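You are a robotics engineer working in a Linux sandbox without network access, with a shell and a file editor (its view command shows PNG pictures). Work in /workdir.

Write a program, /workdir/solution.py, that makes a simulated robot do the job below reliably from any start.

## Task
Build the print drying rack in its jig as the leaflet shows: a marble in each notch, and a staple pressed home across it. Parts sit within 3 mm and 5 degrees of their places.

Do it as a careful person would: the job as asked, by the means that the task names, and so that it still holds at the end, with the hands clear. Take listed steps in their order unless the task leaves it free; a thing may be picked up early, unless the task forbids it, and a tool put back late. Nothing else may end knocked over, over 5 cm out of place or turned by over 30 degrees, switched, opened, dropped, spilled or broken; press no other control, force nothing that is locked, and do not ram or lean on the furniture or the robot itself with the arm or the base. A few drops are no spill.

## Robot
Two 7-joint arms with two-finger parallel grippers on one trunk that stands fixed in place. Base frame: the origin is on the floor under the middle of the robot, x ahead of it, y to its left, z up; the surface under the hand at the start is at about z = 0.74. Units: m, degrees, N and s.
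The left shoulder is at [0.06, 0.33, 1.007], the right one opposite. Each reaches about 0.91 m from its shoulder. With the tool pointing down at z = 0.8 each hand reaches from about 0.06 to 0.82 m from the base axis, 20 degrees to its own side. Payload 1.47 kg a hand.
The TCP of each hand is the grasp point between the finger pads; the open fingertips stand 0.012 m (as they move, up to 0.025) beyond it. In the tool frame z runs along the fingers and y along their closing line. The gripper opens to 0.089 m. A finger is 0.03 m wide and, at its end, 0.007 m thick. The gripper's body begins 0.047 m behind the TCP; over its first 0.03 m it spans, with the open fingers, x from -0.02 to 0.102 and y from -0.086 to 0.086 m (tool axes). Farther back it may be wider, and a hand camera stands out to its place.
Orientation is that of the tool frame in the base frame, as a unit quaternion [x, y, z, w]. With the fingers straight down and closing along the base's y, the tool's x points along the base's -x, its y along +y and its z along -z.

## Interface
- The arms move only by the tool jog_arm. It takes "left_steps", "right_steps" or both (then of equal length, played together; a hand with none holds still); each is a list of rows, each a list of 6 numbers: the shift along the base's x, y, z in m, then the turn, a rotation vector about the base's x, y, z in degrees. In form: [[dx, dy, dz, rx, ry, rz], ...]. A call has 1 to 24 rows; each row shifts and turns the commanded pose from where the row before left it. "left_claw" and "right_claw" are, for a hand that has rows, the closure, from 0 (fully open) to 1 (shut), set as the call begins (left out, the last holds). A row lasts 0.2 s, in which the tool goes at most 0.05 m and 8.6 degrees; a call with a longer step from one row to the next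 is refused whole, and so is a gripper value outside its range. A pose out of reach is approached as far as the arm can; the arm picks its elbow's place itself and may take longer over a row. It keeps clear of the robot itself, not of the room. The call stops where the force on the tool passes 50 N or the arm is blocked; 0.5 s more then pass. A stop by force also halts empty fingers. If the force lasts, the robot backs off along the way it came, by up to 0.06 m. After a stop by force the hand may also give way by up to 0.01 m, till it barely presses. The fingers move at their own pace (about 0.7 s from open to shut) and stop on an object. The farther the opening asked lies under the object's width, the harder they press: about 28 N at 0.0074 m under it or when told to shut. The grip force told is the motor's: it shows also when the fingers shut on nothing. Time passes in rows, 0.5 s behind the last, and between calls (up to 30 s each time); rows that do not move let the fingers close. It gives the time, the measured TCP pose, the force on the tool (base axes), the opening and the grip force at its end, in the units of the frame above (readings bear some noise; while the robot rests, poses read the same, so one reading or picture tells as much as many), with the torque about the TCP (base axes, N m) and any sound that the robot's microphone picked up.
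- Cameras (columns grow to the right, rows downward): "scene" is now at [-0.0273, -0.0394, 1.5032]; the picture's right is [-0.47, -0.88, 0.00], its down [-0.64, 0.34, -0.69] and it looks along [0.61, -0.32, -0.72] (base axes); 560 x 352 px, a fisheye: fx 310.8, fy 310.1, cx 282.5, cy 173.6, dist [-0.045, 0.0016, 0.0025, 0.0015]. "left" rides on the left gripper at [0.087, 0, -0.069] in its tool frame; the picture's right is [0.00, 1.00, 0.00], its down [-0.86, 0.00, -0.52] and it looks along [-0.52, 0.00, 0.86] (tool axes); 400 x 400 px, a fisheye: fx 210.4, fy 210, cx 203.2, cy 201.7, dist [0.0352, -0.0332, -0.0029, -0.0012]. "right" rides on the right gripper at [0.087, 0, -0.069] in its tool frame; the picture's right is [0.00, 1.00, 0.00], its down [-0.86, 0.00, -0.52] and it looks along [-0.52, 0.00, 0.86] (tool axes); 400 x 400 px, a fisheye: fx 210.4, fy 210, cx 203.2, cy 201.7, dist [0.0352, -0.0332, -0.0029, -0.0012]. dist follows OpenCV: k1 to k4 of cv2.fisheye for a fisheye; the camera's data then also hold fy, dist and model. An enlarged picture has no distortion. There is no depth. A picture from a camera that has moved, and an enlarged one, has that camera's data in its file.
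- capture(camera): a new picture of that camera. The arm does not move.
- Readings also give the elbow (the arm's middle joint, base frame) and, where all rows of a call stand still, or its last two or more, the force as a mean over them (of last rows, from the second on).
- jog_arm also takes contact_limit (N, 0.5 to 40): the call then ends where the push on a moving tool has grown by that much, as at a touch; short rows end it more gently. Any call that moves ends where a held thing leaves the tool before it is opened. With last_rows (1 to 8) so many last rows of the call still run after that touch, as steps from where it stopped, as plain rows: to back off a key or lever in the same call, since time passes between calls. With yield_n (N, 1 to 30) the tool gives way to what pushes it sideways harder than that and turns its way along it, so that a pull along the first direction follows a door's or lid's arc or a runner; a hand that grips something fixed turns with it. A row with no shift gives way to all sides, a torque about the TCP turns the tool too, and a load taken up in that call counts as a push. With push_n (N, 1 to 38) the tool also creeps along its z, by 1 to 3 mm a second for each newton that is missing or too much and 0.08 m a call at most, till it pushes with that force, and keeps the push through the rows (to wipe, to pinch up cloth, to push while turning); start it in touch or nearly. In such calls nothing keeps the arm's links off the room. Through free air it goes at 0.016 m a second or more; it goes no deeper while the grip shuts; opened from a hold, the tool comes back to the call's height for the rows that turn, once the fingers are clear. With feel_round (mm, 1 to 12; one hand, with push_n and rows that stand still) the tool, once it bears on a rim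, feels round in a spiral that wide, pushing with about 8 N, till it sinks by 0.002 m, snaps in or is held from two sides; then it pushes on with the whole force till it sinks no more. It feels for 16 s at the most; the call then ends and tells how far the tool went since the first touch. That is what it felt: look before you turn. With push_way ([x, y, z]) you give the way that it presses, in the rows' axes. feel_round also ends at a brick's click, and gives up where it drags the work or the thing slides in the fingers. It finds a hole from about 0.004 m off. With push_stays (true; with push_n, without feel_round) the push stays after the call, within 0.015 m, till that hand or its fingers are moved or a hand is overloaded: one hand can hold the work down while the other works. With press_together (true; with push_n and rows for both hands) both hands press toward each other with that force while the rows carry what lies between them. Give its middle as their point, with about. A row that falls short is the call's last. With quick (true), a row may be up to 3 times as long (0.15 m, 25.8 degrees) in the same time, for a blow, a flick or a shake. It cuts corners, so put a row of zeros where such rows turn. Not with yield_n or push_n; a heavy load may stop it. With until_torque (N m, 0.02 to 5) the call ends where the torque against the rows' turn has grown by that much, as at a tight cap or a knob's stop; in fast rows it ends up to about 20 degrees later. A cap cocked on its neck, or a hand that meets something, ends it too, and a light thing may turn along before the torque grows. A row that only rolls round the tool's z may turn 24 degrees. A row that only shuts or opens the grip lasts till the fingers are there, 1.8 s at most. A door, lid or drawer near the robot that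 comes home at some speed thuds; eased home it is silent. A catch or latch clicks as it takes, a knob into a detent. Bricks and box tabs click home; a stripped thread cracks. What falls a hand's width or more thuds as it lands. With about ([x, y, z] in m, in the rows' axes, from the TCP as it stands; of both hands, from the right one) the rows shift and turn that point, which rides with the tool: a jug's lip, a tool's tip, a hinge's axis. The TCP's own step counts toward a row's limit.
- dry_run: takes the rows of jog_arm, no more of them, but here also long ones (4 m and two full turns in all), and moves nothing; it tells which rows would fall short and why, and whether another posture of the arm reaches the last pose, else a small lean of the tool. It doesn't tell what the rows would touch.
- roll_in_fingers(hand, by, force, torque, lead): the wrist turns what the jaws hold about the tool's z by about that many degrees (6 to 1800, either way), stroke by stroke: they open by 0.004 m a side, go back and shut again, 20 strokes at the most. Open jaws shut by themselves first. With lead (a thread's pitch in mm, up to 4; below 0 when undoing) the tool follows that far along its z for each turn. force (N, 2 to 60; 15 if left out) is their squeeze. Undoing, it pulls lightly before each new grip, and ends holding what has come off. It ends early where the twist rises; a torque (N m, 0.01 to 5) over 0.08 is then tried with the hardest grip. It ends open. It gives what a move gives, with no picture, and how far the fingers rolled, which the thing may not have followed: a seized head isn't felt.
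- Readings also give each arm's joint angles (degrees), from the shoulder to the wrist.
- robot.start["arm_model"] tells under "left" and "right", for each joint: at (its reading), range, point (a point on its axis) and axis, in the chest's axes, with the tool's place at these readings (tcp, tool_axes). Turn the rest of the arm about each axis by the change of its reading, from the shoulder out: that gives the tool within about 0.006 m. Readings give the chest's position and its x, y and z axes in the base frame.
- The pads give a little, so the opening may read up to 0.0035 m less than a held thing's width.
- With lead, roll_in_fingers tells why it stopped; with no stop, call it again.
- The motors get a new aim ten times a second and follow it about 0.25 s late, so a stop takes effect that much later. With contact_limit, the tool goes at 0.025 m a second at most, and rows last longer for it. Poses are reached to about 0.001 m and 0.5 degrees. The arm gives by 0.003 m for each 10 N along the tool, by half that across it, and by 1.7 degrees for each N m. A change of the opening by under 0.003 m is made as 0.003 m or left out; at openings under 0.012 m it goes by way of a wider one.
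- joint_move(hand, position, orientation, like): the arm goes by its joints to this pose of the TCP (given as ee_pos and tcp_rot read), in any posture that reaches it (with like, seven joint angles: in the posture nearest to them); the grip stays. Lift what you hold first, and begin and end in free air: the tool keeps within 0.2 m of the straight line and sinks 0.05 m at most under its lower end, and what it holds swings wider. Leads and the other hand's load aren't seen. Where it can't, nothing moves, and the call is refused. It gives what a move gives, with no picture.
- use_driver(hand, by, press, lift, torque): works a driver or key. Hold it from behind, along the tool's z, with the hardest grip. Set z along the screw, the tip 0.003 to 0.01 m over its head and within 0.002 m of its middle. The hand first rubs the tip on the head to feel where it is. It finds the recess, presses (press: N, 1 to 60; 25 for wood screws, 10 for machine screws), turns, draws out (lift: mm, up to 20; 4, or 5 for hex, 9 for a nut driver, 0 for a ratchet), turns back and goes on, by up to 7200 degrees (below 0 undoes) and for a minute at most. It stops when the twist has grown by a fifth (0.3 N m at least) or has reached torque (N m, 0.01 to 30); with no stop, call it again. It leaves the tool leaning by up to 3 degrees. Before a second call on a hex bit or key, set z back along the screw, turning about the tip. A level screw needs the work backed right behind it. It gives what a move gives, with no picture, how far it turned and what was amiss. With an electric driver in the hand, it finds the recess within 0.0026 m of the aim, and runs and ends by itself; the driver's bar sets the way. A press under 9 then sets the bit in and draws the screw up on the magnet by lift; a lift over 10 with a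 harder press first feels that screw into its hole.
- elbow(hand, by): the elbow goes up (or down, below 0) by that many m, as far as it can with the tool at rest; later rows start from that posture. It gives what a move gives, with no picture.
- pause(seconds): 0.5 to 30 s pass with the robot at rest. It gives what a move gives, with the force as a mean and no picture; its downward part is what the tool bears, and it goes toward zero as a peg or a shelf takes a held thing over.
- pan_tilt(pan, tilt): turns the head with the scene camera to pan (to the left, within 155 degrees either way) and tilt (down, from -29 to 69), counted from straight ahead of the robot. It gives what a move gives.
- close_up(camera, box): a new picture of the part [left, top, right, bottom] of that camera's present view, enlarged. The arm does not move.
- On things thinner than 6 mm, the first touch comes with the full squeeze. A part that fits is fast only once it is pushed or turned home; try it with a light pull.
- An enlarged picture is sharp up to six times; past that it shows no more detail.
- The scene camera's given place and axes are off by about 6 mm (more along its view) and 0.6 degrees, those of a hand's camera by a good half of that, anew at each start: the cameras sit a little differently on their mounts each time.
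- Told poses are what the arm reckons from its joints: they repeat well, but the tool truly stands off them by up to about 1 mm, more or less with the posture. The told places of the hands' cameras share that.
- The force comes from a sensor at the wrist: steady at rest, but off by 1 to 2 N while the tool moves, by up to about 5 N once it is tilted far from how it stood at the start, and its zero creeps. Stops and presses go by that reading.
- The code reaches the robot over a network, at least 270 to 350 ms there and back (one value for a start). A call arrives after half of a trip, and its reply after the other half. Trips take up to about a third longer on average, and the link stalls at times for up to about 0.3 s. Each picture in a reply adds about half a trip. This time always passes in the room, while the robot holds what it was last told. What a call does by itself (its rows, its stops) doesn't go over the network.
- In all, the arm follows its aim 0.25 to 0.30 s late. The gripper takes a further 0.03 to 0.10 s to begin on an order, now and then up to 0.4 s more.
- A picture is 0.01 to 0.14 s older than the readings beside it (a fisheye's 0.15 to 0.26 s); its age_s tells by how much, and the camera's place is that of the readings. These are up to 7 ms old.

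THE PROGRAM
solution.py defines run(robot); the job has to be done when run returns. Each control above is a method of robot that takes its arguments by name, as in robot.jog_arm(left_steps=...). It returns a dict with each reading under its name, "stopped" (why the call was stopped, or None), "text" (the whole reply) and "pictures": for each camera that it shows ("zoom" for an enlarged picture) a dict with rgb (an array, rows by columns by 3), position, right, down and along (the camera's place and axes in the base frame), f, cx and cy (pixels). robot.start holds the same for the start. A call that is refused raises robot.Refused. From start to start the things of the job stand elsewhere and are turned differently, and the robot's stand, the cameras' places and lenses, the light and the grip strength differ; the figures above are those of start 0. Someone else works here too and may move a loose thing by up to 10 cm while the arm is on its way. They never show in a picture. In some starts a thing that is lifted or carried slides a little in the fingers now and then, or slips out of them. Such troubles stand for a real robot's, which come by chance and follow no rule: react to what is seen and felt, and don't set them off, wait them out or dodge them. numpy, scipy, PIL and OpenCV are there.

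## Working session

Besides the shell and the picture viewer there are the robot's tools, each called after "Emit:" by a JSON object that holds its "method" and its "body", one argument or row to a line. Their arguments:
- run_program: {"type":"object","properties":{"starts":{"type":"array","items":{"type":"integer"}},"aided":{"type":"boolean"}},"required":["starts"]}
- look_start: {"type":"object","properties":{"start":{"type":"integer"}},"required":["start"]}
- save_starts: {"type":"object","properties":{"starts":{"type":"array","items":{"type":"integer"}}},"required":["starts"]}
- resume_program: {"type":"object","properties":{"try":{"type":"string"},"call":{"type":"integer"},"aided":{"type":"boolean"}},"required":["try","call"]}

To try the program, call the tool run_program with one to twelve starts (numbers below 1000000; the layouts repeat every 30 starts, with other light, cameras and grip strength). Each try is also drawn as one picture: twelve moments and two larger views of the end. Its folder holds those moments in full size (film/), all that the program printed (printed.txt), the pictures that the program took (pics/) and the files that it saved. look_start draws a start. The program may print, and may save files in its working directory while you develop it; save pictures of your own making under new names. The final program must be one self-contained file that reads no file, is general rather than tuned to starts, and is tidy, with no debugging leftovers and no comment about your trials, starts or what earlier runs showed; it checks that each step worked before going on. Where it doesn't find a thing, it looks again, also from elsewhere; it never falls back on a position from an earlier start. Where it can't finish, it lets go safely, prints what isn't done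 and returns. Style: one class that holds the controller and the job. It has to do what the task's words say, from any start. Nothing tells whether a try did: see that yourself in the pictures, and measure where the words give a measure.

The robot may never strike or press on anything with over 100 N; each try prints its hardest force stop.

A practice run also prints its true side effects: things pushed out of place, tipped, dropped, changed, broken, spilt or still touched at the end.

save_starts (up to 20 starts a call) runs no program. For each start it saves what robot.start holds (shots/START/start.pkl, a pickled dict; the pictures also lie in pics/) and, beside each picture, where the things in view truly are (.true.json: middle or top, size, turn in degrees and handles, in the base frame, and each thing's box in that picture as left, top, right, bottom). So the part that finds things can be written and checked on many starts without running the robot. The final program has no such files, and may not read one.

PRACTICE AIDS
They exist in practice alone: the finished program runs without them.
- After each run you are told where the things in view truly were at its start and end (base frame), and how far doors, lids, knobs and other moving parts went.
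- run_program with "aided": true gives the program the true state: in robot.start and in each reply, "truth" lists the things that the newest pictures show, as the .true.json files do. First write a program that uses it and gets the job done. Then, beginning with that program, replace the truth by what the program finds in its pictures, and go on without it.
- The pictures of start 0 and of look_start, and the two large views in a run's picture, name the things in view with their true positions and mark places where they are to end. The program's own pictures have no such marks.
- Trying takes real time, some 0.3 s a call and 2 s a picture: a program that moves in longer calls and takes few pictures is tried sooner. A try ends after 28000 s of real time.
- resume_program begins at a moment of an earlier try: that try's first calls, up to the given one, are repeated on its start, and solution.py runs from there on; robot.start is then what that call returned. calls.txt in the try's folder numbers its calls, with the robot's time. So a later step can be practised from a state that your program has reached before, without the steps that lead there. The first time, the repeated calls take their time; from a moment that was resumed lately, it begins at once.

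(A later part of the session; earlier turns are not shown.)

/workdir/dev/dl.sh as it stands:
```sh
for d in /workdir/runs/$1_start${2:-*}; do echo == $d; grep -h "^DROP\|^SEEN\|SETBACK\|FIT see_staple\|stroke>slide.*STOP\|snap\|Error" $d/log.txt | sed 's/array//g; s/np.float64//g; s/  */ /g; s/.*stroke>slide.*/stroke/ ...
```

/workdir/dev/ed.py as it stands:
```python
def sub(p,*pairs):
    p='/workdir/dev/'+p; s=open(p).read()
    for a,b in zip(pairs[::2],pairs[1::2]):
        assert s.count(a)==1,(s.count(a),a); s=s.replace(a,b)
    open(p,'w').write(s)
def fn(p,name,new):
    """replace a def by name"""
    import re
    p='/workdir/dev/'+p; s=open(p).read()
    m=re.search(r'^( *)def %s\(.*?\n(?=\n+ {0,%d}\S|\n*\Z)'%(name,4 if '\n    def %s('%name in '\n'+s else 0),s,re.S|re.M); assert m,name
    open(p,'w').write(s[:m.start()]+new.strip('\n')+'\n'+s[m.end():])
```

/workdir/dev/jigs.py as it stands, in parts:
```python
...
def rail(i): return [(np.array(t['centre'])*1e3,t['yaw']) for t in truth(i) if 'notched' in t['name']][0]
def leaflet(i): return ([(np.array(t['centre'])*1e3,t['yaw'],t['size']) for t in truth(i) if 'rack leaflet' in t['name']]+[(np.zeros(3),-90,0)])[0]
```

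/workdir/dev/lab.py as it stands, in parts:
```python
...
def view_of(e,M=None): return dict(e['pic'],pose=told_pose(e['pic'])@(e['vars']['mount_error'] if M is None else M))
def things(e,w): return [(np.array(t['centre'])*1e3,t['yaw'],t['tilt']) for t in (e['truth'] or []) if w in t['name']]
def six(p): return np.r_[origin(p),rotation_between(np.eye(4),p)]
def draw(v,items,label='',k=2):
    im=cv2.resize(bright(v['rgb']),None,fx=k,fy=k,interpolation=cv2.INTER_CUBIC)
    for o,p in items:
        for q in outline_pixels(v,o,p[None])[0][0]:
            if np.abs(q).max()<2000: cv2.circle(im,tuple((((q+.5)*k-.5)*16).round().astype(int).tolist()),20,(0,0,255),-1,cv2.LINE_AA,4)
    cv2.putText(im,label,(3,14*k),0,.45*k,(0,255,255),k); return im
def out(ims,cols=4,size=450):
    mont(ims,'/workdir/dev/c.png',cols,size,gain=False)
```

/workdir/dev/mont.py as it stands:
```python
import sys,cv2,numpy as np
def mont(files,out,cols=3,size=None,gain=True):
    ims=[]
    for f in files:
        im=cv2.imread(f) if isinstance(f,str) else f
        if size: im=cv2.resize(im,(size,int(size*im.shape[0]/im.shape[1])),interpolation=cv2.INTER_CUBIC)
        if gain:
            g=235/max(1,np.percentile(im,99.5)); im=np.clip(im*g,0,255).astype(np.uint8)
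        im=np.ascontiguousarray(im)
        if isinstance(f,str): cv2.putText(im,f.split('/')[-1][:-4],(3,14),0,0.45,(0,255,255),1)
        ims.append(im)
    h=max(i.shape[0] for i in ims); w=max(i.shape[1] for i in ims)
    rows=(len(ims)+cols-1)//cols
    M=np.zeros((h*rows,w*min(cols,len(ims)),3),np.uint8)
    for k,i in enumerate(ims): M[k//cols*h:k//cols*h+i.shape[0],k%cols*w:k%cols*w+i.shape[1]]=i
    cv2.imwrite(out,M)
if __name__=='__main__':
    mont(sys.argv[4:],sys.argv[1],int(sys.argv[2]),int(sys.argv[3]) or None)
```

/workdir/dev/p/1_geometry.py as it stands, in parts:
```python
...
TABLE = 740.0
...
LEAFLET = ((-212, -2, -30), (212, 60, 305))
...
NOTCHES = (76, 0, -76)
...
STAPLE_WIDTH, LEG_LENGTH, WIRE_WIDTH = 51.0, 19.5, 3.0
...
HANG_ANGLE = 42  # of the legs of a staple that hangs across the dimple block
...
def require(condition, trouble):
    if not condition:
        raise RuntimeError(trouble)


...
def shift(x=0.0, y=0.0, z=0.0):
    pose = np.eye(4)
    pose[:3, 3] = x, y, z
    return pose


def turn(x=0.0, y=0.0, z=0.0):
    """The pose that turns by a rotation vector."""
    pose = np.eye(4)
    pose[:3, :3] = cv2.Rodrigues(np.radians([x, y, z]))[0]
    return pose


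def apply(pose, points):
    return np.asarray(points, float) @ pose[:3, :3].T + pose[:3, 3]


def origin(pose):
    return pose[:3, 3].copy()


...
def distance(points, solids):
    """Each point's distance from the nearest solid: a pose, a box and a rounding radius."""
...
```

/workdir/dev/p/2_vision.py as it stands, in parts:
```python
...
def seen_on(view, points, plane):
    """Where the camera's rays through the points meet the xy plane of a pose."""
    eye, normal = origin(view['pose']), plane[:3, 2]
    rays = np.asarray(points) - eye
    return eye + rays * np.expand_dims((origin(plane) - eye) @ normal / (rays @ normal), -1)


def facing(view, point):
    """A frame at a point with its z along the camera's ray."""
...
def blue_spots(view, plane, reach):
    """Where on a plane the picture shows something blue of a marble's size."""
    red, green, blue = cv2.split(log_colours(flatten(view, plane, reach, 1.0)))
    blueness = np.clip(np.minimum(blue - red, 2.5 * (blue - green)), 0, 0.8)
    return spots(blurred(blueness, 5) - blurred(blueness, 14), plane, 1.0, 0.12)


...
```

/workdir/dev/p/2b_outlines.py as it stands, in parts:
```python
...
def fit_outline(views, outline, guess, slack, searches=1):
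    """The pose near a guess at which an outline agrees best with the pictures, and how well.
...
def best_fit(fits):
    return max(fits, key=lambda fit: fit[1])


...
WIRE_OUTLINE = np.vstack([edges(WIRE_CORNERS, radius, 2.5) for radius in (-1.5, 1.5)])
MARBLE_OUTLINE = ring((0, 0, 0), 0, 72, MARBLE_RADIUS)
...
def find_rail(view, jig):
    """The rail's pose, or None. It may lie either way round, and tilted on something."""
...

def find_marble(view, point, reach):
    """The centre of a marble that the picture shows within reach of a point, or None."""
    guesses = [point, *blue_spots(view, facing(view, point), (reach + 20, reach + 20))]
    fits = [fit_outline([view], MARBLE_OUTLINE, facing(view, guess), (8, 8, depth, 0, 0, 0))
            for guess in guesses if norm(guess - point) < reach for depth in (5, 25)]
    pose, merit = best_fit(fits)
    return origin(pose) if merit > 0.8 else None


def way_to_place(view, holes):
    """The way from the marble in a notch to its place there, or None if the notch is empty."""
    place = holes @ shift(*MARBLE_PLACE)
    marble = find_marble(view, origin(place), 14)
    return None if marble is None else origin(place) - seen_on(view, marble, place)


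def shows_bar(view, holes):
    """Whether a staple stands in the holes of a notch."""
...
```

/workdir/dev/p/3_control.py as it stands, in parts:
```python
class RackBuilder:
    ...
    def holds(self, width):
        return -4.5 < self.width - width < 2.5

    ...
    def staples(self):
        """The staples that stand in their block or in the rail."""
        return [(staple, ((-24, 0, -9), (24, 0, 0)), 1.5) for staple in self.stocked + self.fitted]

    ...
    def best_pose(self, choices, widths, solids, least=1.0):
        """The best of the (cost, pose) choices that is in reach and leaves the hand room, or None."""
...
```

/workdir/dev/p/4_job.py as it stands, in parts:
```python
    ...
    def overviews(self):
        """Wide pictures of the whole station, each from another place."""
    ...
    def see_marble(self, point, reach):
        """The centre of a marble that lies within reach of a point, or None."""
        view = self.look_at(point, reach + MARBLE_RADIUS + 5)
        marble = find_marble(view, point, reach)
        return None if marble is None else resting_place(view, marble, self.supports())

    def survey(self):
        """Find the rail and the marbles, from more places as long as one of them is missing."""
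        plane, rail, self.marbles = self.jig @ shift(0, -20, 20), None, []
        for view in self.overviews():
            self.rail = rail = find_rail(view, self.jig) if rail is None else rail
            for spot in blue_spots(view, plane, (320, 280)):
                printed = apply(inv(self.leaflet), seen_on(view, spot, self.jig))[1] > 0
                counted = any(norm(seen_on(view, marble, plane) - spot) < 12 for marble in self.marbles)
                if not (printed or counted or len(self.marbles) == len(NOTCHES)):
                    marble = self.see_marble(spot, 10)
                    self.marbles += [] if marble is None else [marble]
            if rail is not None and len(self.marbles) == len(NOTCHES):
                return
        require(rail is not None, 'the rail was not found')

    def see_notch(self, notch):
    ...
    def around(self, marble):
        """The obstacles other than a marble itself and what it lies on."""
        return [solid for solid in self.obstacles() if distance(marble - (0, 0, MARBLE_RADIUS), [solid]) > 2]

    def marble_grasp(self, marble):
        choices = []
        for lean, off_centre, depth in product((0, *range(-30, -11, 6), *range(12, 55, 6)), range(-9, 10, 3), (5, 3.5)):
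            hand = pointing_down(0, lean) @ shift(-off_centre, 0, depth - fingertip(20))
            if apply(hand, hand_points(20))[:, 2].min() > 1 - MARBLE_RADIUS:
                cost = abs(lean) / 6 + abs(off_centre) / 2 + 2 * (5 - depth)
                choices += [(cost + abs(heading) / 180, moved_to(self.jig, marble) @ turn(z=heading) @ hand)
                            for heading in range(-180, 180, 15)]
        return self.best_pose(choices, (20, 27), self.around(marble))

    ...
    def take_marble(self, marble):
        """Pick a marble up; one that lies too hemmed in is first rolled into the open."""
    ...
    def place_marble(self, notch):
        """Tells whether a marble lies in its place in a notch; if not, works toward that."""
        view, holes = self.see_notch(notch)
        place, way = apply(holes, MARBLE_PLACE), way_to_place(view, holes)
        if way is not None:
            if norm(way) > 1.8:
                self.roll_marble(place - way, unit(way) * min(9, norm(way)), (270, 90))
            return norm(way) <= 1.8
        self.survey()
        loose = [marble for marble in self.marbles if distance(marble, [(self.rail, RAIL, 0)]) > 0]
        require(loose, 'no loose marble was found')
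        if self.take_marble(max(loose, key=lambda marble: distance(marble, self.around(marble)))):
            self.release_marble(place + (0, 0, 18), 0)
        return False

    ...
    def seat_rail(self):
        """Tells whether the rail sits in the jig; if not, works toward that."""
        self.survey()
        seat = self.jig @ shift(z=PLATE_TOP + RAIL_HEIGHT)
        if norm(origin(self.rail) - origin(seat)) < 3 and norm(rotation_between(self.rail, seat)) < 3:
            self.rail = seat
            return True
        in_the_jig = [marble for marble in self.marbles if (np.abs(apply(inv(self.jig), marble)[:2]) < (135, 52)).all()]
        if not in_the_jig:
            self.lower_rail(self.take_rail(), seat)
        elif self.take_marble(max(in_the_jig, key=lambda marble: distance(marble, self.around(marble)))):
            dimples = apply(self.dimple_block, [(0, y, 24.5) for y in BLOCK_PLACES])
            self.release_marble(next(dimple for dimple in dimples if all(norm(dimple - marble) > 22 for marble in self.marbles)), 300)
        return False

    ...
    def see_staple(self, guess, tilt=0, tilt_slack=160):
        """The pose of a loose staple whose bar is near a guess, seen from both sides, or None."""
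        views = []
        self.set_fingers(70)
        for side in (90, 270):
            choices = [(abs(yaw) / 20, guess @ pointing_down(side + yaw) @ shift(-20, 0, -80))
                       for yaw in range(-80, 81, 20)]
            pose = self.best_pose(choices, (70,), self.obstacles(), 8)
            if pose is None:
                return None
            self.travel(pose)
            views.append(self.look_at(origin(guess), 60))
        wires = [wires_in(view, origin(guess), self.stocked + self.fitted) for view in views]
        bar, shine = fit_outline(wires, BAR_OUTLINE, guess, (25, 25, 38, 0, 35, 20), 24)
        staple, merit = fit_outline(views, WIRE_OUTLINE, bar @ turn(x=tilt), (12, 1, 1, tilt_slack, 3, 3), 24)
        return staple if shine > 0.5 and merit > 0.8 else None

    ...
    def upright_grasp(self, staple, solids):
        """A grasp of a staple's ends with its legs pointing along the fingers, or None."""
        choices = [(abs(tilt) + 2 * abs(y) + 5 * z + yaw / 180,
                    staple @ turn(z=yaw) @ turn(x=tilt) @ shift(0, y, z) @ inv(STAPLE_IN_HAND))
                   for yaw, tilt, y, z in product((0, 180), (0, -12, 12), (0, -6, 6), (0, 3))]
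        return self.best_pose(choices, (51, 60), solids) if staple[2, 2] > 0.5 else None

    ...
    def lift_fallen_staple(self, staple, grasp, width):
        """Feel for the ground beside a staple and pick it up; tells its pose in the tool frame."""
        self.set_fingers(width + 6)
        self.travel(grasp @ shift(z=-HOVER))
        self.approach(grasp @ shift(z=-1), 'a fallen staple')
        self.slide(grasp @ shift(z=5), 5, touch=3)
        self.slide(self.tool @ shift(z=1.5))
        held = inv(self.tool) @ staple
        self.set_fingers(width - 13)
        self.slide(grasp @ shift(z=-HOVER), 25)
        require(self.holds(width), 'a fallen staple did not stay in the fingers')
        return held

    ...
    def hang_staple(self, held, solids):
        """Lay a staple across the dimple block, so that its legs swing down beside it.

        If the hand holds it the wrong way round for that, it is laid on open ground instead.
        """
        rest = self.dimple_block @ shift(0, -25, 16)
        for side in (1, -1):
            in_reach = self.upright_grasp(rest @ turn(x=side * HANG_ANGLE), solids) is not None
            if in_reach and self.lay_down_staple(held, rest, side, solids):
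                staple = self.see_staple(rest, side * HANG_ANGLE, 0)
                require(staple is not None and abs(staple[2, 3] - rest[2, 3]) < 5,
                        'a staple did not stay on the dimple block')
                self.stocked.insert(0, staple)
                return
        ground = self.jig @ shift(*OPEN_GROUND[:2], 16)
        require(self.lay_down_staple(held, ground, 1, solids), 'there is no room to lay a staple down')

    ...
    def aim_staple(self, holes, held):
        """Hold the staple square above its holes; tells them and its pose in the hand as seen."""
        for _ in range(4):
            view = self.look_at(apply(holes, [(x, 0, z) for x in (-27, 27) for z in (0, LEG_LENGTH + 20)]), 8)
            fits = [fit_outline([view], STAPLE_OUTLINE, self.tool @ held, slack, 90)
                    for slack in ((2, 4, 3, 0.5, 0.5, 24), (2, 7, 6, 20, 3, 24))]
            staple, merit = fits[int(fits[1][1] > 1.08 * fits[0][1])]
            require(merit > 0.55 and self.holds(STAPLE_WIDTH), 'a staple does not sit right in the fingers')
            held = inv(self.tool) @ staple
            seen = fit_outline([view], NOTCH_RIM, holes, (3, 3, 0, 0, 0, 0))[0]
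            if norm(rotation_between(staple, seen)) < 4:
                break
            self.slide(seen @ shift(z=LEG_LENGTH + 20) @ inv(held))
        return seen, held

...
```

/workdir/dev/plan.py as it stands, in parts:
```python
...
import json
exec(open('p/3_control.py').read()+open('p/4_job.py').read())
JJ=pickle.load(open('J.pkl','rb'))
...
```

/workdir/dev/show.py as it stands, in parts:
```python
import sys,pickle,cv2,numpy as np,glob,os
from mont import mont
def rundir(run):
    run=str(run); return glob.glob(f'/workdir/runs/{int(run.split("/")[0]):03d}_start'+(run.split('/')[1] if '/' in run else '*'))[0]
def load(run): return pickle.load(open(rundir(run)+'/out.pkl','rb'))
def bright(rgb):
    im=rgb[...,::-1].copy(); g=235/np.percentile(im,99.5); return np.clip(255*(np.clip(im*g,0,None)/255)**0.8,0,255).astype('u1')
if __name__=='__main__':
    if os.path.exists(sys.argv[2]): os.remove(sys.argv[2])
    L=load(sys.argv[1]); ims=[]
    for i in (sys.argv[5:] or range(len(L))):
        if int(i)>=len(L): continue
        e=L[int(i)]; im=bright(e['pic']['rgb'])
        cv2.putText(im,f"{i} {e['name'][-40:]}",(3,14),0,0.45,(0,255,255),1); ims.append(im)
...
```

View /workdir/dev/c.png

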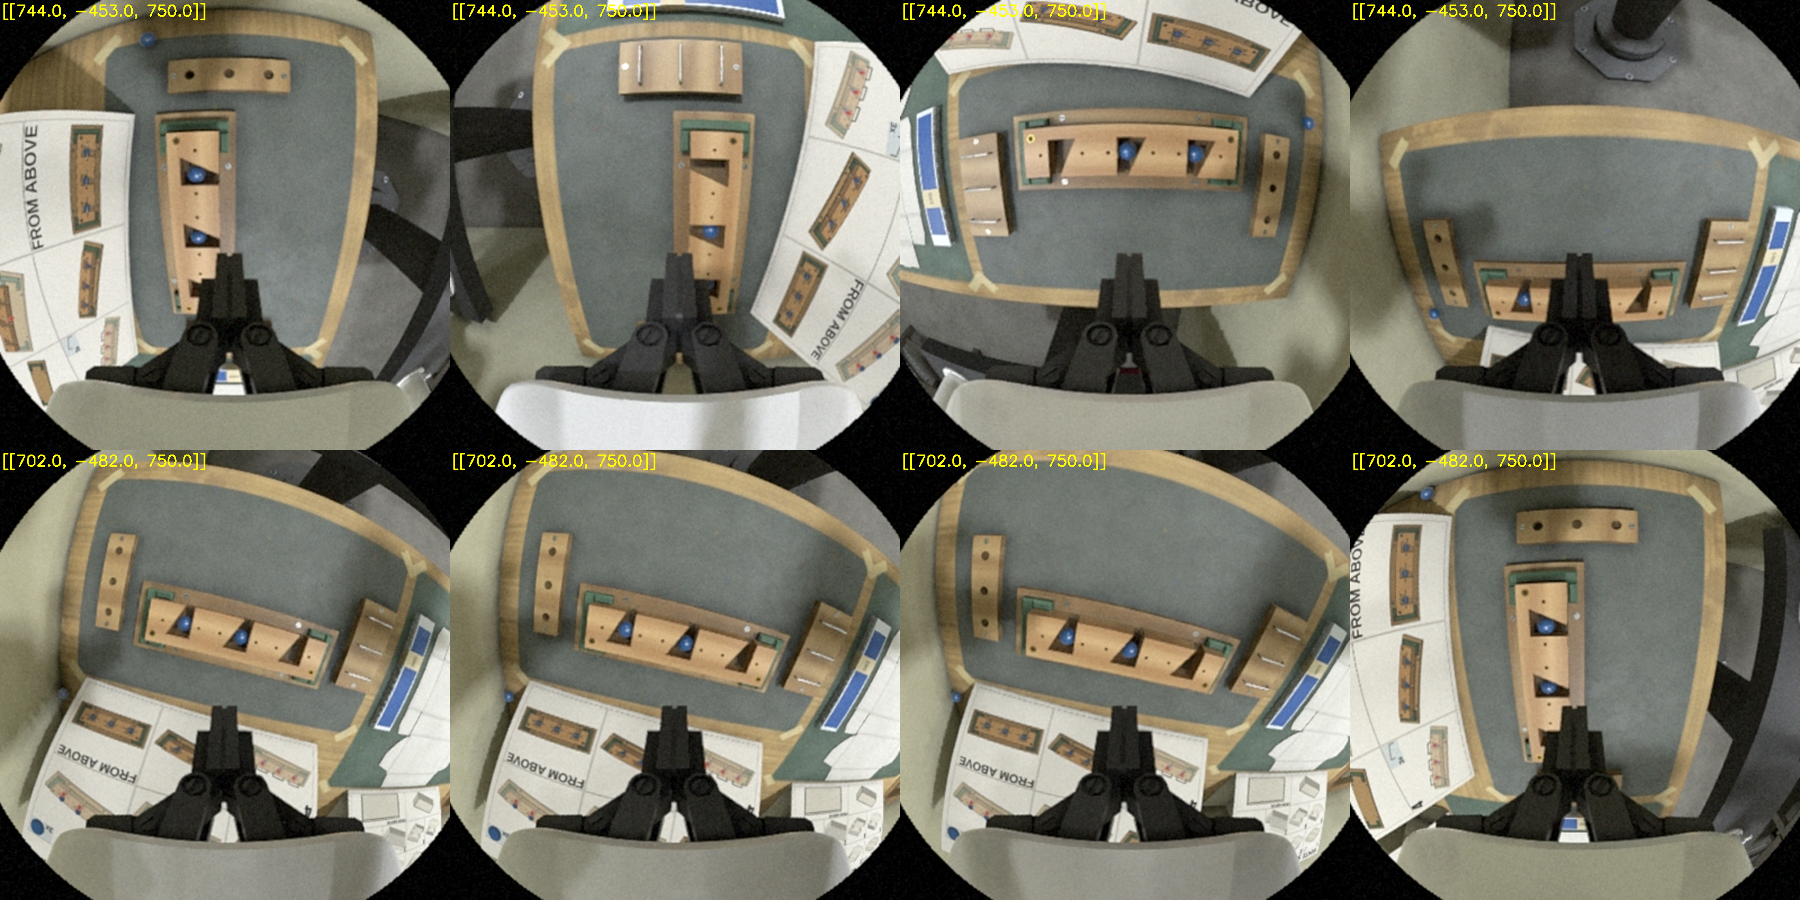

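```bash
cd /workdir/dev; cat > t33.py <<'E'
from lab import *
R={}
for d in sorted(glob.glob('../runs/02[24]_*')+glob.glob('../runs/03[12]_*')):
    r='%d/%s'%(int(d[8:11]),d.split('start')[1])
    for i,e in enumerate(load(r)):
        F=[f for f in e.get('fits',[]) if f[0]=='find_marble']
        if F:
            f=max(F,key=lambda f:f[3]); v=view_of(e); T=things(e,'marble')
            ok=any(norm(seen_on(v,origin(f[2]),facing(v,t[0]))-t[0])<6 for t in T)
            R.setdefault(('>'.join(e['name'].split('>')[-3:-1]),ok),[]).append((round(float(f[3]),2),r,i))
for k in sorted(R):
    a=sorted(R[k]); print(k,len(a),a[:7] if k[1] else a[::-1][:7])
E
python t33.py; bash dl.sh 032 64 16;  bash dl.sh 032 67 70;  bash dl.sh 032 72 70; grep -B12 -m1 "no clear way" ../runs/032_start72/log.txt | cut -c1-200
```

```text
('inspect>see_notch', True) 42 [(1.35, '24/86', 76), (1.39, '24/86', 74), (1.4, '24/86', 75), (1.51, '31/83', 135), (1.54, '24/83', 62), (1.54, '32/67', 280), (1.54, '32/67', 281)]
('place_marble>release_marble', True) 72 [(1.25, '22/67', 36), (1.26, '24/86', 56), (1.28, '24/86', 47), (1.28, '31/43', 61), (1.3, '22/63', 42), (1.3, '24/88', 42), (1.3, '31/43', 53)]
('place_marble>see_notch', False) 118 [(0.54, '22/64', 29), (0.53, '24/87', 36), (0.52, '32/60', 63), (0.52, '31/75', 50), (0.52, '24/78', 28), (0.51, '32/72', 35), (0.51, '31/75', 41)]
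('place_marble>see_notch', True) 204 [(1.59, '31/64', 105), (1.63, '31/64', 103), (1.65, '31/60', 66), (1.66, '24/86', 59), (1.66, '31/60', 64), (1.66, '31/64', 107), (1.68, '31/60', 62)]
('release_marble>release_marble', True) 25 [(1.11, '32/43', 26), (1.12, '32/43', 20), (1.15, '32/67', 20), (1.19, '32/60', 20), (1.24, '32/71', 38), (1.31, '32/71', 24), (1.35, '32/62', 109)]
('seat_rail>release_marble', True) 18 [(0.99, '24/86', 16), (1.09, '31/43', 21), (1.13, '31/43', 15), (1.15, '22/67', 10), (1.15, '24/77', 15), (1.15, '31/67', 15), (1.15, '31/75', 15)]
('survey>see_marble', False) 483 [(0.81, '32/62', 272), (0.8, '32/62', 189), (0.78, '32/62', 206), (0.76, '32/62', 25), (0.75, '32/62', 239), (0.75, '32/62', 125), (0.74, '32/62', 158)]
('survey>see_marble', True) 659 [(0.85, '24/86', 21), (0.85, '24/86', 45), (0.86, '24/86', 14), (0.87, '24/86', 29), (0.87, '24/86', 35), (0.92, '32/62', 113), (0.99, '32/62', 79)]
('take_marble>see_marble', False) 2 [(0.37, '32/62', 273), (0.36, '32/62', 190)]
('take_marble>see_marble', True) 154 [(0.8, '24/86', 46), (1.0, '32/62', 141), (1.16, '24/86', 36), (1.22, '24/86', 37), (1.33, '31/83', 30), (1.34, '24/83', 25), (1.34, '31/43', 42)]
== /workdir/runs/032_start64
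DROP marble 0.3;SETBACK m;DROP marble 0.0;SETBACK m;DROP 0.0 15;;0.28;0.84; [-159.7 -69. 11.8] -113.0, 90 est None;0.39;0.88; [-199.3 5.2 15.8] -90.0, 0 est None;0.3;0.91; [-159.7 -69. 11.8] -113.0, 90 est None;0.29;
== /workdir/runs/032_start67
DROP marble 0.0;SETBACK m;DROP marble 0.0;SETBACK m;DROP 0.7 -8;;0.8;1.02; [ 31.1 -51. 10.4] -94.0, 90 est [ 0.5, -1.2, -1.2], 74.0;1.18;0.92; [188.1 -59.5 8.4] 90.0, 40 est [ 0.4, -3.8, 1.4], 42.0;snap;DROP 0.0 -8;;0.9;0.98; [-191.9 -44.4 18.4] -103.0, 90 est [ 0.8, -2.3, 1.2], 86.0;SETBACK the arm was stopped on its way;0.77;0.91; [178.1 -43.4 15.4] -64.0, 90 est [ 0.4, -1.5, 0.8], 89.0;1.16;0.92; [190.1 -59.5 8.4] -91.0, 40 est [-0.2, -1.9, 1.6], 42.0;snap;DROP 0.0 8;;0.83;0.77; [-161.7 24.5 8.4] -177.0, 141 est None;0.83;0.9; [-161.7 24.5 8.4] -177.0, 141 est [ 0.1, -2.1, 2.3], 147.0;SETBACK a fallen staple did not stay in the fingers;0.78;0.77; [-161.7 23.5 7.4] -176.0, 134 est None;0.8;0.92; [-161.7 23.5 7.4] -176.0, 134 est [-0.1, -2.1, 2.1], 137.0;0.76;1.14; [ -1. -105.9 1.4] 89.0, 90 est [ 0.5, -1.1, 1.3], 86.0;SETBACK the arm was stopped on its way;0.76;1.17; [ 6.9 -118. 1.4] 87.0, 90 est [ 0.7, -1.2, -0.4], 77.0;SETBACK the arm was stopped on its way;0.76;1.08; [ 29. -104. 1.4] 64.0, 90 est [ 0.1, -2.2, 0.5], 93.0;1.07;0.93; [189.1 -58.5 8.4] -89.0, 40 est [ 0.3, -2.9, 2.1], 42.0;snap;
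== /workdir/runs/032_start72
DROP marble 0.3;SETBACK m;DROP marble 0.0;SETBACK m;DROP 0.0 8;;1.21;1.06; [-196.3 -87.8 18. ] -108.0, 90 est [-0.2, -2.6, 0.7], 79.0;1.06;1.01; [188.7 -69.6 8. ] -90.0, 40 est [-0.7, 0.1, 1.6], 42.0;snap;DROP 0.8 8;;0.66;1.15; [-24.5 -12.3 32. ] -99.0, 39 est [-0.9, -0.9, 1.1], 40.0;0.75;1.22; [ -5.2 -113.2 1. ] -89.0, 90 est [-0.9, -1.2, 1.3], 90.0;0.62;0.4; [179.6 -62.6 13. ] 122.0, 68 est None;SETBACK a staple did not stay on the dimple block;0.96;0.87; [179.6 -62.6 13. ] 122.0, 68 est [-1. , -0.2, 1.1], 75.0;1.07;0.96; [188.7 -70.6 8. ] 92.0, 40 est [-0.6, 0.9, 1.4], 42.0;stroke;snap;DROP 1.0 -8;;0.89;0.93; [-78.6 -2.4 36. ] -101.0, 90 est [-0. , -1.6, 0.9], 86.0;0.99;0.82; [184.7 -72.6 15. ] 98.0, 90 est [ 2.4, -0.7, -5.5], 42.0;SETBACK the arm has no clear way;SETBACK the arm has no clear way;SETBACK the arm has no clear way;SETBACK the arm has no clear way;
#525 pic197 fit_staple>insert_staple>insert_staple>aim_staple>look_at
  FIT aim_staple 144 1.14 [-0.1 -0.1  0.1] [ 0.2  0.2 -3.8] at [ 436.4 -128.2  813.8]
  FIT aim_staple 144 1.14 [-0.1 -0.1  0.1] [ 0.1  0.2 -3.7] at [ 436.4 -128.2  813.8]
  FIT aim_staple 73 0.42 [-1.2  1.9  0. ] [0. 0. 0.] at [ 433.  -129.5  774.8]
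#526 t1195.2 fit_staple>insert_staple>insert_staple>slide [ 414.3 -130.4  804.9] F [-0.3 -4.6  0.4] w 51.2 27.9 
#527 t1196.6 fit_staple>insert_staple>insert_staple>slide [ 414.1 -130.1  802.7] F [-0.6 -4.6  0.9] w 51.2 27.6 STOP stopped in row 3 (right hand): the force on the tool changed by as much as was aske
#528 t1198.1 fit_staple>insert_staple>insert_staple>slide [ 414.4 -130.2  802.7] F [-0.3 -4.9  1. ] w 51.2 28.2 STOP stopped in row 3 (right hand): the force on the tool changed by as much as was aske
#529 t1199.9 fit_staple>insert_staple>insert_staple>slide [ 414.  -130.2  819.2] F [-0.3 -4.6  0.5] w 51.2 28.4 
REFUSED fit_staple>travel>swing it found no way there; nothing moved
#530 t1201.8 fit_staple>travel>slide [ 414.  -130.5  834.7] F [-0.3 -4.3  0.4] w 51.2 28.1 
REFUSED fit_staple>travel>swing it found no way there; nothing moved
REFUSED fit_staple>travel>swing it found no way there; nothing moved
SETBACK the arm has no clear way
```

```bash
cd /workdir/dev; grep -c REFUSED ../runs/02[0245]_*/log.txt ../runs/03[12]_*/log.txt | grep -v ":0"; grep -B2 "SETBACK the arm was stopped" ../runs/032_start67/log.txt | cut -c1-220; cat > t34.py <<'E'
from lab import *
ims=[]
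for r,i in (('24/86',21),('24/86',46),('32/62',272),('32/62',141)):
    e=load(r)[i]; f=max(e['fits'],key=lambda f:f[3]); ims.append(draw(view_of(e),[(f[1][::3],f[2])],'%.2f'%f[3]))
L=load('32/64'); E=[e for e in L if 'see_staple' in e['name']]
for k in (0,4):
    for e in E[k:k+2]: ims.append(draw(view_of(e),[(f[1],f[2]) for f in E[k+1]['fits'][1:2]]))
out(ims,4,380)
E
python t34.py
```

```text
../runs/032_start72/log.txt:7
#291 t597.5 fit_staple>retrieve_staple>lift_fallen_staple>slide [ 589.6 -116.1  844.5] F [ 0.  -0.2 -0.7] w 50.8 28.3 
#292 t604.6 fit_staple>retrieve_staple>hang_staple>lay_down_staple>travel>swing [ 584.5 -480.   825.2] F [ 0.  -0.3 -0.7] w 38.3 0.0 STOP stopped (right hand): the held thing left the tool; the commanded pose is now the 
SETBACK the arm was stopped on its way
--
#525 t1047.0 fit_staple>retrieve_staple>lift_fallen_staple>slide [ 528.6 -305.4  825.8] F [-0.2 -0.7 -0.5] w 51.1 27.7 
#526 t1048.8 fit_staple>retrieve_staple>hang_staple>lay_down_staple>travel>swing [ 535.1 -312.3  827.5] F [ 1.4 -1.7 -0.3] w 40.3 0.0 STOP stopped (right hand): the held thing left the tool; the commanded pose is now the
SETBACK the arm was stopped on its way
--
#558 t1106.4 fit_staple>retrieve_staple>lift_fallen_staple>slide [ 518.5 -314.   825.8] F [ 0.1 -0.6 -0.7] w 51.1 27.2 
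#559 t1109.0 fit_staple>retrieve_staple>hang_staple>lay_down_staple>travel>swing [ 536.5 -343.6  829.5] F [ 0.3 -0.2 -0.6] w 37.6 0.0 STOP stopped (right hand): the held thing left the tool; the commanded pose is now the
SETBACK the arm was stopped on its way
```

View /workdir/dev/c.png

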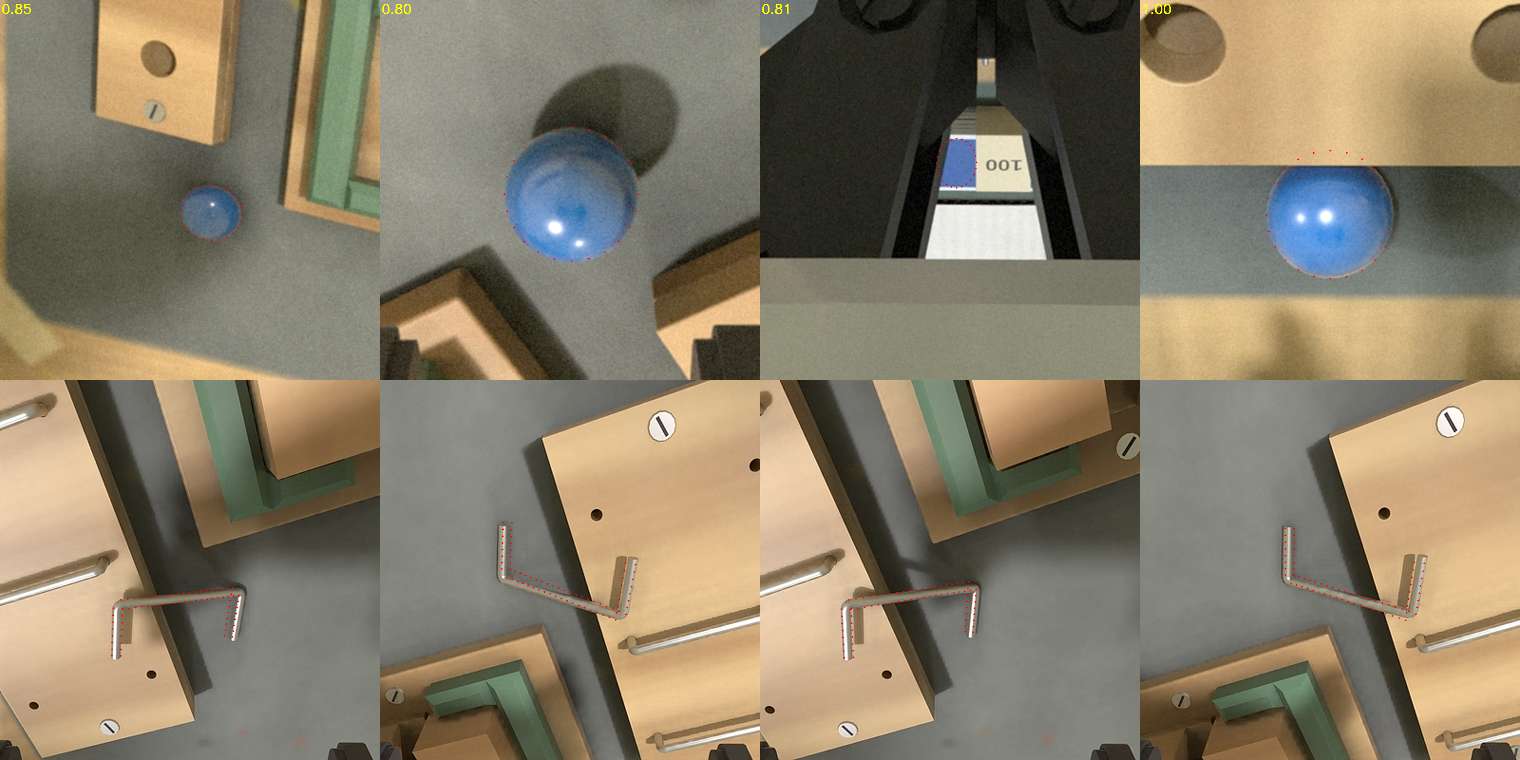

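```bash
cd /workdir/dev; grep -B32 -m1 "cannot get at a part" ../runs/032_start71/log.txt | sed 's/  */ /g' | cut -c1-130 | uniq -w30; python - <<'E'
from lab import *
L=load('32/71'); e=L[-1]; print(e['name'],apply(inv(e['vars']['jig']),e['vars']['marbles']),six(inv(e['vars']['jig'])@e['vars']['leaflet']))
E
```

```text
#157 t342.5 place_marble>take_marble>travel>swing [ 450.9 -393.6 845.6] F [0.4 0.2 0.3] w 26.6 0.0 
#158 pic61 place_marble>take_marble>see_marble>look_at
 FIT find_marble 72 1.56 [-1.2 -2.9 2.2] [ 0. 0. -0.] at [ 450.5 -394.5 761.8]
#159 t344.7 place_marble>take_marble>travel>swing [ 449.3 -395.5 844.6] F [ 0.2 -0.1 0.2] w 26.6 0.0 
#160 pic62 place_marble>take_marble>see_marble>look_at
 FIT find_marble 72 1.56 [ 0.4 -0. 3.8] [-0. 0. -0.] at [ 450.3 -394.1 761.8]
 FIT find_marble 72 1.56 [-0.6 -1.1 3.8] [ 0. -0. 0.] at [ 450.3 -394.1 761.8]
#161 t349.3 place_marble>take_marble>approach>slide [ 448.6 -395.2 783.7] F [0.1 0.2 0.3] w 26.6 0.1 
#162 t350.8 place_marble>take_marble>set_fingers [ 448.7 -395.4 783.9] F [0.2 0.3 0.4] w 20.0 24.1 
#163 t353.1 place_marble>take_marble>slide [ 448.9 -395.5 845.6] F [ 0.5 -0.3 -0.3] w 20.0 24.2 
#164 t355.2 place_marble>release_marble>release_marble>travel>swing [ 533.1 -276.9 825.8] F [ 0.2 -0.2 0. ] w 20.0 23.9 
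#165 pic63 place_marble>release_marble>release_marble>look_at
 FIT find_marble 72 1.54 [0. 1.4 0.9] [0. 0. 0.] at [ 533. -275.3 806.1]
 FIT find_marble 72 1.55 [ 1. -2.6 0.8] [ 0. 0. -0.] at [ 533.1 -275.3 806.1]
#166 t357.6 place_marble>release_marble>release_marble>slide [ 532. -278.3 818.8] F [ 0. -0.2 1.2] w 20.0 23.7 STOP stopped in row
#167 t359.1 place_marble>release_marble>release_marble>slide [ 532.4 -278.2 818.8] F [ 0.2 -0.1 1.1] w 20.0 23.0 STOP stopped in r
#168 t360.6 place_marble>release_marble>release_marble>set_fingers [ 532.5 -278.2 818.9] F [0.1 0.1 0.1] w 27.4 0.0 
#169 t362.3 place_marble>release_marble>release_marble>rise>slide [ 532.2 -278.3 848.4] F [ 0.2 -0.3 0.2] w 27.4 0.2 
#170 t363.6 place_marble>see_notch>travel>swing [ 530.8 -197.4 833.2] F [0.4 0.2 0.4] w 27.4 0.2 
#171 pic64 place_marble>see_notch>look_at
 FIT see_notch 73 1.38 [0.4 0.4 0. ] [ 0. -0. -0.] at [ 531.8 -280.8 774.5]
 FIT find_marble 72 1.7 [ 8. 2. -3.2] [-0. 0. 0.] at [ 524.8 -275.9 765.9]
 FIT find_marble 72 1.84 [-1.6 -1. -2.9] [ 0. -0. 0.] at [ 524.7 -275.9 765.5]
SETBACK the fingers cannot get at a part
place_marble>see_notch>look_at [[87.49 -8.82 43.28]
 [ 8.24 74.65 10.  ]] [-85.3  149.71   0.   -28.     0.51  -2.06]
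```

```bash
cd /workdir/dev; cat > /tmp/e.py <<'E'
import sys; sys.path.insert(0,'/workdir/dev')
from ed import *
J='p/4_job.py'
fn('p/2b_outlines.py','find_marble','''
def find_marble(view, point, reach):
    """The centre of a marble that the picture shows within reach of a point, or None."""
    plane = facing(view, point)
    blue = blue_spots(view, plane, (reach + 20, reach + 20))
    pose, merit = best_fit(fit_outline([view], MARBLE_OUTLINE, facing(view, guess), (8, 8, depth, 0, 0, 0))
                           for guess in (point, *blue) if norm(guess - point) < reach for depth in (5, 25))
    is_blue = (norm(blue - seen_on(view, origin(pose), plane), axis=1) < 5).any()
    return origin(pose) if merit > (0.6 if is_blue else 0.85) else None


def on_leaflet(view, point, leaflet):
    """Whether what the picture shows toward a point is printed on the leaflet."""
    across, _, up = apply(inv(leaflet), seen_on(view, point, leaflet @ turn(x=90)))
    behind = apply(inv(leaflet), seen_on(view, point, shift(z=TABLE)))[1] > 0
    return behind and up > 0 and abs(across) < LEAFLET[1][0]
''')
fn(J,'survey','''
    def survey(self):
        """Find the rail and the marbles, from more places as long as one of them is missing."""
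        plane, rail, self.marbles = self.jig @ shift(20, -20, 20), None, []
        for view in self.overviews():
            self.rail = rail = find_rail(view, self.jig) if rail is None else rail
            for spot in blue_spots(view, plane, (290, 280)):
                counted = any(norm(seen_on(view, marble, plane) - spot) < 12 for marble in self.marbles)
                if not (counted or on_leaflet(view, spot, self.leaflet) or len(self.marbles) == len(NOTCHES)):
                    marble = self.see_marble(spot, 10)
                    self.marbles += [] if marble is None else [marble]
            if rail is not None and len(self.marbles) == len(NOTCHES):
                return
        require(rail is not None, 'the rail was not found')
''')
sub(J,"""        if self.take_marble(max(loose, key=lambda marble: distance(marble, self.around(marble)))):""",
"""        on_the_rail = [marble for marble in loose if marble[2] > self.rail[2, 3]]
        if self.take_marble(self.freest(on_the_rail or loose)):""",
"max(in_the_jig, key=lambda marble: distance(marble, self.around(marble)))","self.freest(in_the_jig)",
"    def marble_grasp(self, marble):\n","""    def freest(self, marbles):
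        return max(marbles, key=lambda marble: distance(marble, self.around(marble)))

    def marble_grasp(self, marble):
        \"\"\"A grasp of a marble, as upright and as central as the room round it allows, or None.\"\"\"
""",
"return staple if shine > 0.5 and merit > 0.8 else None","""is_another = distance(origin(staple), self.staples()) < 2
        return staple if shine > 0.2 and merit > 0.75 and not is_another else None""",
"""                staple = self.see_staple(rest, side * HANG_ANGLE, 0)
                require(staple is not None and abs(staple[2, 3] - rest[2, 3]) < 5,
                        'a staple did not stay on the dimple block')
""","""                staple = self.see_staple(rest, side * (HANG_ANGLE + 30), 30)
                require(staple is not None and staple[2, 2] > 0.55, 'a staple does not hang on the dimple block')
""",
"""            require(merit > 0.55 and self.holds(STAPLE_WIDTH), 'a staple does not sit right in the fingers')
            held = inv(self.tool) @ staple
""","""            held = inv(self.tool) @ staple
            require(merit > 0.55 and held[2, 2] < -0.85 and self.holds(STAPLE_WIDTH),
                    'a staple does not sit right in the fingers')
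""",
"return self.best_pose(choices, (51, 60), solids) if staple[2, 2] > 0.5 else None","return self.best_pose(choices, (51, 60), solids)")
E
python /tmp/e.py; cat > t35.py <<'E'
from lab import *
R={}; H=[]
for d in sorted(glob.glob('../runs/02[24]_*')+glob.glob('../runs/03[12]_*')):
    r='%d/%s'%(int(d[8:11]),d.split('start')[1]); L=load(r)
    for i,e in enumerate(L):
        F=[f for f in e.get('fits',[]) if f[0]=='find_marble']
        if F:
            f=max(F,key=lambda f:f[3]); v=view_of(e); T=things(e,'marble'); p=origin(F[0][2])
            if 'survey' in e['name'] and apply(inv(e['vars']['jig']),p)[0]<-272: continue
            ok=any(norm(seen_on(v,origin(f[2]),facing(v,t[0]))-t[0])<6 for t in T)
            pl=facing(v,p); b=blue_spots(v,pl,(32,32)); isb=bool((norm(b-seen_on(v,origin(f[2]),pl),axis=1)<5).any())
            R.setdefault((ok,isb),[]).append((round(float(f[3]),2),r,i))
        if 'hang_staple>see_staple' in e['name'] and e.get('fits'):
            bar=e['fits'][0][2]; V=[view_of(L[i-1]),view_of(e)]; t=min(things(e,'staple'),key=lambda t:norm(t[0]-origin(bar)))
            sd=np.sign(apply(inv(bar),t[0])[1]); p,m=fit_outline(V,WIRE_OUTLINE,bar@turn(x=sd*72),(12,1,1,30,3,3),24)
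            p2,m2=fit_outline(V,WIRE_OUTLINE,bar@turn(x=sd*72),(12,2.5,2.5,30,3,3),24)
            print(r,t[2],round(np.degrees(np.arccos(p[2,2]))),round(m,2),apply(p,(0,0,-9))-t[0],'|',round(np.degrees(np.arccos(p2[2,2]))),round(m2,2),apply(p2,(0,0,-9))-t[0])
for k in sorted(R):
    a=sorted(R[k]); print(k,len(a),a[:5] if k[0] else a[::-1][:5])
E
python t35.py
```

```text
31/64 40 42 1.0 [ 1.44 -1.03  1.7 ] | 42 1.01 [ 0.84 -1.15  0.29]
31/64 40 43 0.91 [0.36 0.09 1.11] | 43 0.97 [ 0.1  -0.25  0.24]
31/75 40 42 0.94 [0.79 0.13 0.9 ] | 42 1.01 [-0.08 -0.04 -0.66]
31/75 40 42 0.95 [0.17 0.2  1.03] | 42 0.97 [-0.54 -0.11 -0.66]
31/75 40 72 0.98 [ 3.39 -1.65  4.8 ] | 72 0.98 [ 3.38 -1.64  4.79]
31/83 40 42 0.93 [-0.21 -0.97  0.54] | 42 0.94 [-0.23 -0.93  0.36]
31/83 40 42 0.88 [ 0.85 -1.2   1.2 ] | 42 0.88 [ 0.85 -1.21  1.21]
31/83 40 42 0.94 [ 0.86 -0.03  1.76] | 42 0.94 [-0.19 -0.74 -0.29]
32/67 40 46 0.94 [ 0.85 -3.73  1.78] | 46 0.94 [ 0.85 -3.73  1.8 ]
32/67 40 51 0.93 [ 0.81 -1.53  2.74] | 51 0.93 [ 0.8  -1.53  2.72]
32/67 40 50 0.95 [ 1.14 -2.64  2.9 ] | 50 0.95 [ 1.14 -2.63  2.89]
32/72 40 42 1.01 [-0.7   0.11  1.53] | 42 1.01 [-0.69  0.13  1.55]
32/72 68 87 0.51 [-1.91 -5.1  -5.09] | 90 0.52 [-1.16 -4.8  -1.94]
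32/72 40 74 0.97 [-3.35  1.91  5.53] | 42 0.98 [-1.46  0.57 -0.44]
32/72 90 82 1.08 [-0.51 -0.49 -0.09] | 92 1.13 [-1.23 -0.55 -0.  ]
(False, False) 118 [(0.54, '22/64', 29), (0.53, '24/87', 36), (0.52, '32/60', 63), (0.52, '31/75', 50), (0.52, '24/78', 28)]
(False, True) 2 [(0.37, '32/62', 273), (0.36, '32/62', 190)]
(True, False) 40 [(1.35, '24/86', 76), (1.39, '24/86', 74), (1.4, '24/86', 75), (1.51, '31/83', 135), (1.54, '24/83', 62)]
(True, True) 1134 [(0.8, '24/86', 46), (0.85, '24/86', 21), (0.85, '24/86', 45), (0.86, '24/86', 14), (0.87, '24/86', 29)]
```

```bash
cd /workdir/dev; sed -i 's/(12, 1, 1, tilt_slack, 3, 3), 24)/(12, 2.5, 2.5, tilt_slack, 3, 3), 24)/' p/4_job.py; cat fits.py; python - <<'E'
import glob,re,collections
R=collections.defaultdict(list)
for d in sorted(glob.glob('../runs/02[24]_*')+glob.glob('../runs/03[12]_*')):
    grp=None
    for l in open(d+'/log.txt'):
        m=re.match(r'  FIT (\S+) (\d+) (\S+)',l)
        if m:
            k=(m[1],m[2]); v=float(m[3])
            if grp==k: R[k][-1]=max(R[k][-1],(v,d[9:11]+'/'+d[17:]))
            else: R[k].append((v,d[9:11]+'/'+d[17:]))
            grp=k
        else: grp=None
for k,a in sorted(R.items()):
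    if k[0] in('find_marble','find_stray_staple','see_staple'): continue
    a=sorted(a)
    if k[0]=='shows_bar': i=sum(x[0]<0.8 for x in a); print(k,a[i-4:i+4])
    else: print(k,len(a),a[:5],'med',a[len(a)//2][0])
E
grep -h SETBACK ../runs/02[024]_*/log.txt | sort | uniq -c
```

```text
import sys,glob,re,numpy as np
R={}
for f in sorted(glob.glob(f'/workdir/runs/{sys.argv[1]}_*/log.txt')):
    for l in open(f):
        if l.startswith('  FIT'):
            w=l.split(); R.setdefault((w[1],w[2]),[]).append(float(w[3]))
for k,x in R.items():
    x=np.sort(x); print(*k,len(x),x[:5],'med',np.median(x).round(2),'max',x[-1], 'gap',(x[np.diff(x).argmax():][:2] if len(x)>1 else ''))
('aim_staple', '144') 112 [(0.59, '32/72'), (0.79, '24/86'), (0.8, '31/83'), (0.81, '24/86'), (0.82, '22/67')] med 1.0
('aim_staple', '73') 112 [(0.39, '32/72'), (0.4, '32/72'), (0.4, '32/72'), (0.42, '32/72'), (0.42, '32/72')] med 1.9
('best_fit', '238') 30 [(1.31, '32/67'), (1.35, '31/67'), (1.36, '31/75'), (1.39, '32/62'), (1.44, '31/60')] med 1.68
('find_block', '138') 59 [(1.33, '24/75'), (1.35, '31/75'), (1.53, '24/86'), (1.56, '24/86'), (1.57, '24/78')] med 1.72
('find_block', '188') 59 [(1.0, '31/75'), (1.02, '24/75'), (1.04, '24/88'), (1.06, '24/68'), (1.12, '24/78')] med 1.32
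('find_jig', '230') 26 [(0.82, '31/75'), (0.83, '24/75'), (0.91, '24/78'), (0.91, '24/88'), (0.93, '24/85')] med 1.18
('find_leaflet', '120') 66 [(0.95, '24/82'), (1.17, '24/85'), (1.21, '24/75'), (1.21, '31/75'), (1.23, '24/86')] med 1.49
('find_rail', '238') 227 [(1.43, '24/86'), (1.44, '24/86'), (1.44, '24/86'), (1.46, '22/63'), (1.46, '24/86')] med 1.66
('find_station', '230') 14 [(0.48, '22/68'), (0.48, '22/68'), (0.48, '22/68'), (0.49, '22/68'), (0.49, '22/68')] med 0.98
('fit_staple', '28') 42 [(-0.13, '22/63'), (-0.13, '22/65'), (-0.1, '22/63'), (-0.09, '22/60'), (-0.08, '22/67')] med 1.27
('see_notch', '73') 557 [(0.82, '24/86'), (0.88, '24/86'), (0.91, '24/83'), (0.91, '24/86'), (0.91, '24/86')] med 1.66
('see_rail', '238') 45 [(0.85, '22/63'), (1.32, '24/86'), (1.38, '22/67'), (1.39, '22/74'), (1.4, '22/63')] med 1.62
('shows_bar', '28') [(0.15, '24/81'), (0.15, '32/72'), (0.16, '32/72'), (0.18, '24/68'), (1.21, '31/83'), (1.22, '24/85'), (1.22, '24/89'), (1.23, '24/78')]
('sight', '120') 66 [(1.22, '31/75'), (1.24, '24/75'), (1.41, '32/62'), (1.45, '24/86'), (1.45, '32/71')] med 1.65
('sight', '230') 85 [(0.95, '24/86'), (0.99, '24/75'), (1.01, '31/43'), (1.02, '32/43'), (1.04, '32/60')] med 1.23
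('take_staple', '28') 57 [(0.86, '24/86'), (0.86, '24/86'), (0.91, '24/83'), (0.95, '31/83'), (0.96, '31/83')] med 1.1
('take_staple', '64') 78 [(0.44, '32/67'), (0.46, '32/67'), (0.53, '24/86'), (0.53, '32/67'), (0.54, '31/83')] med 0.67
      2 SETBACK the fingers met something beside the rail
      7 SETBACK the leaflet was not found
      8 SETBACK the rail is no longer where it was
```

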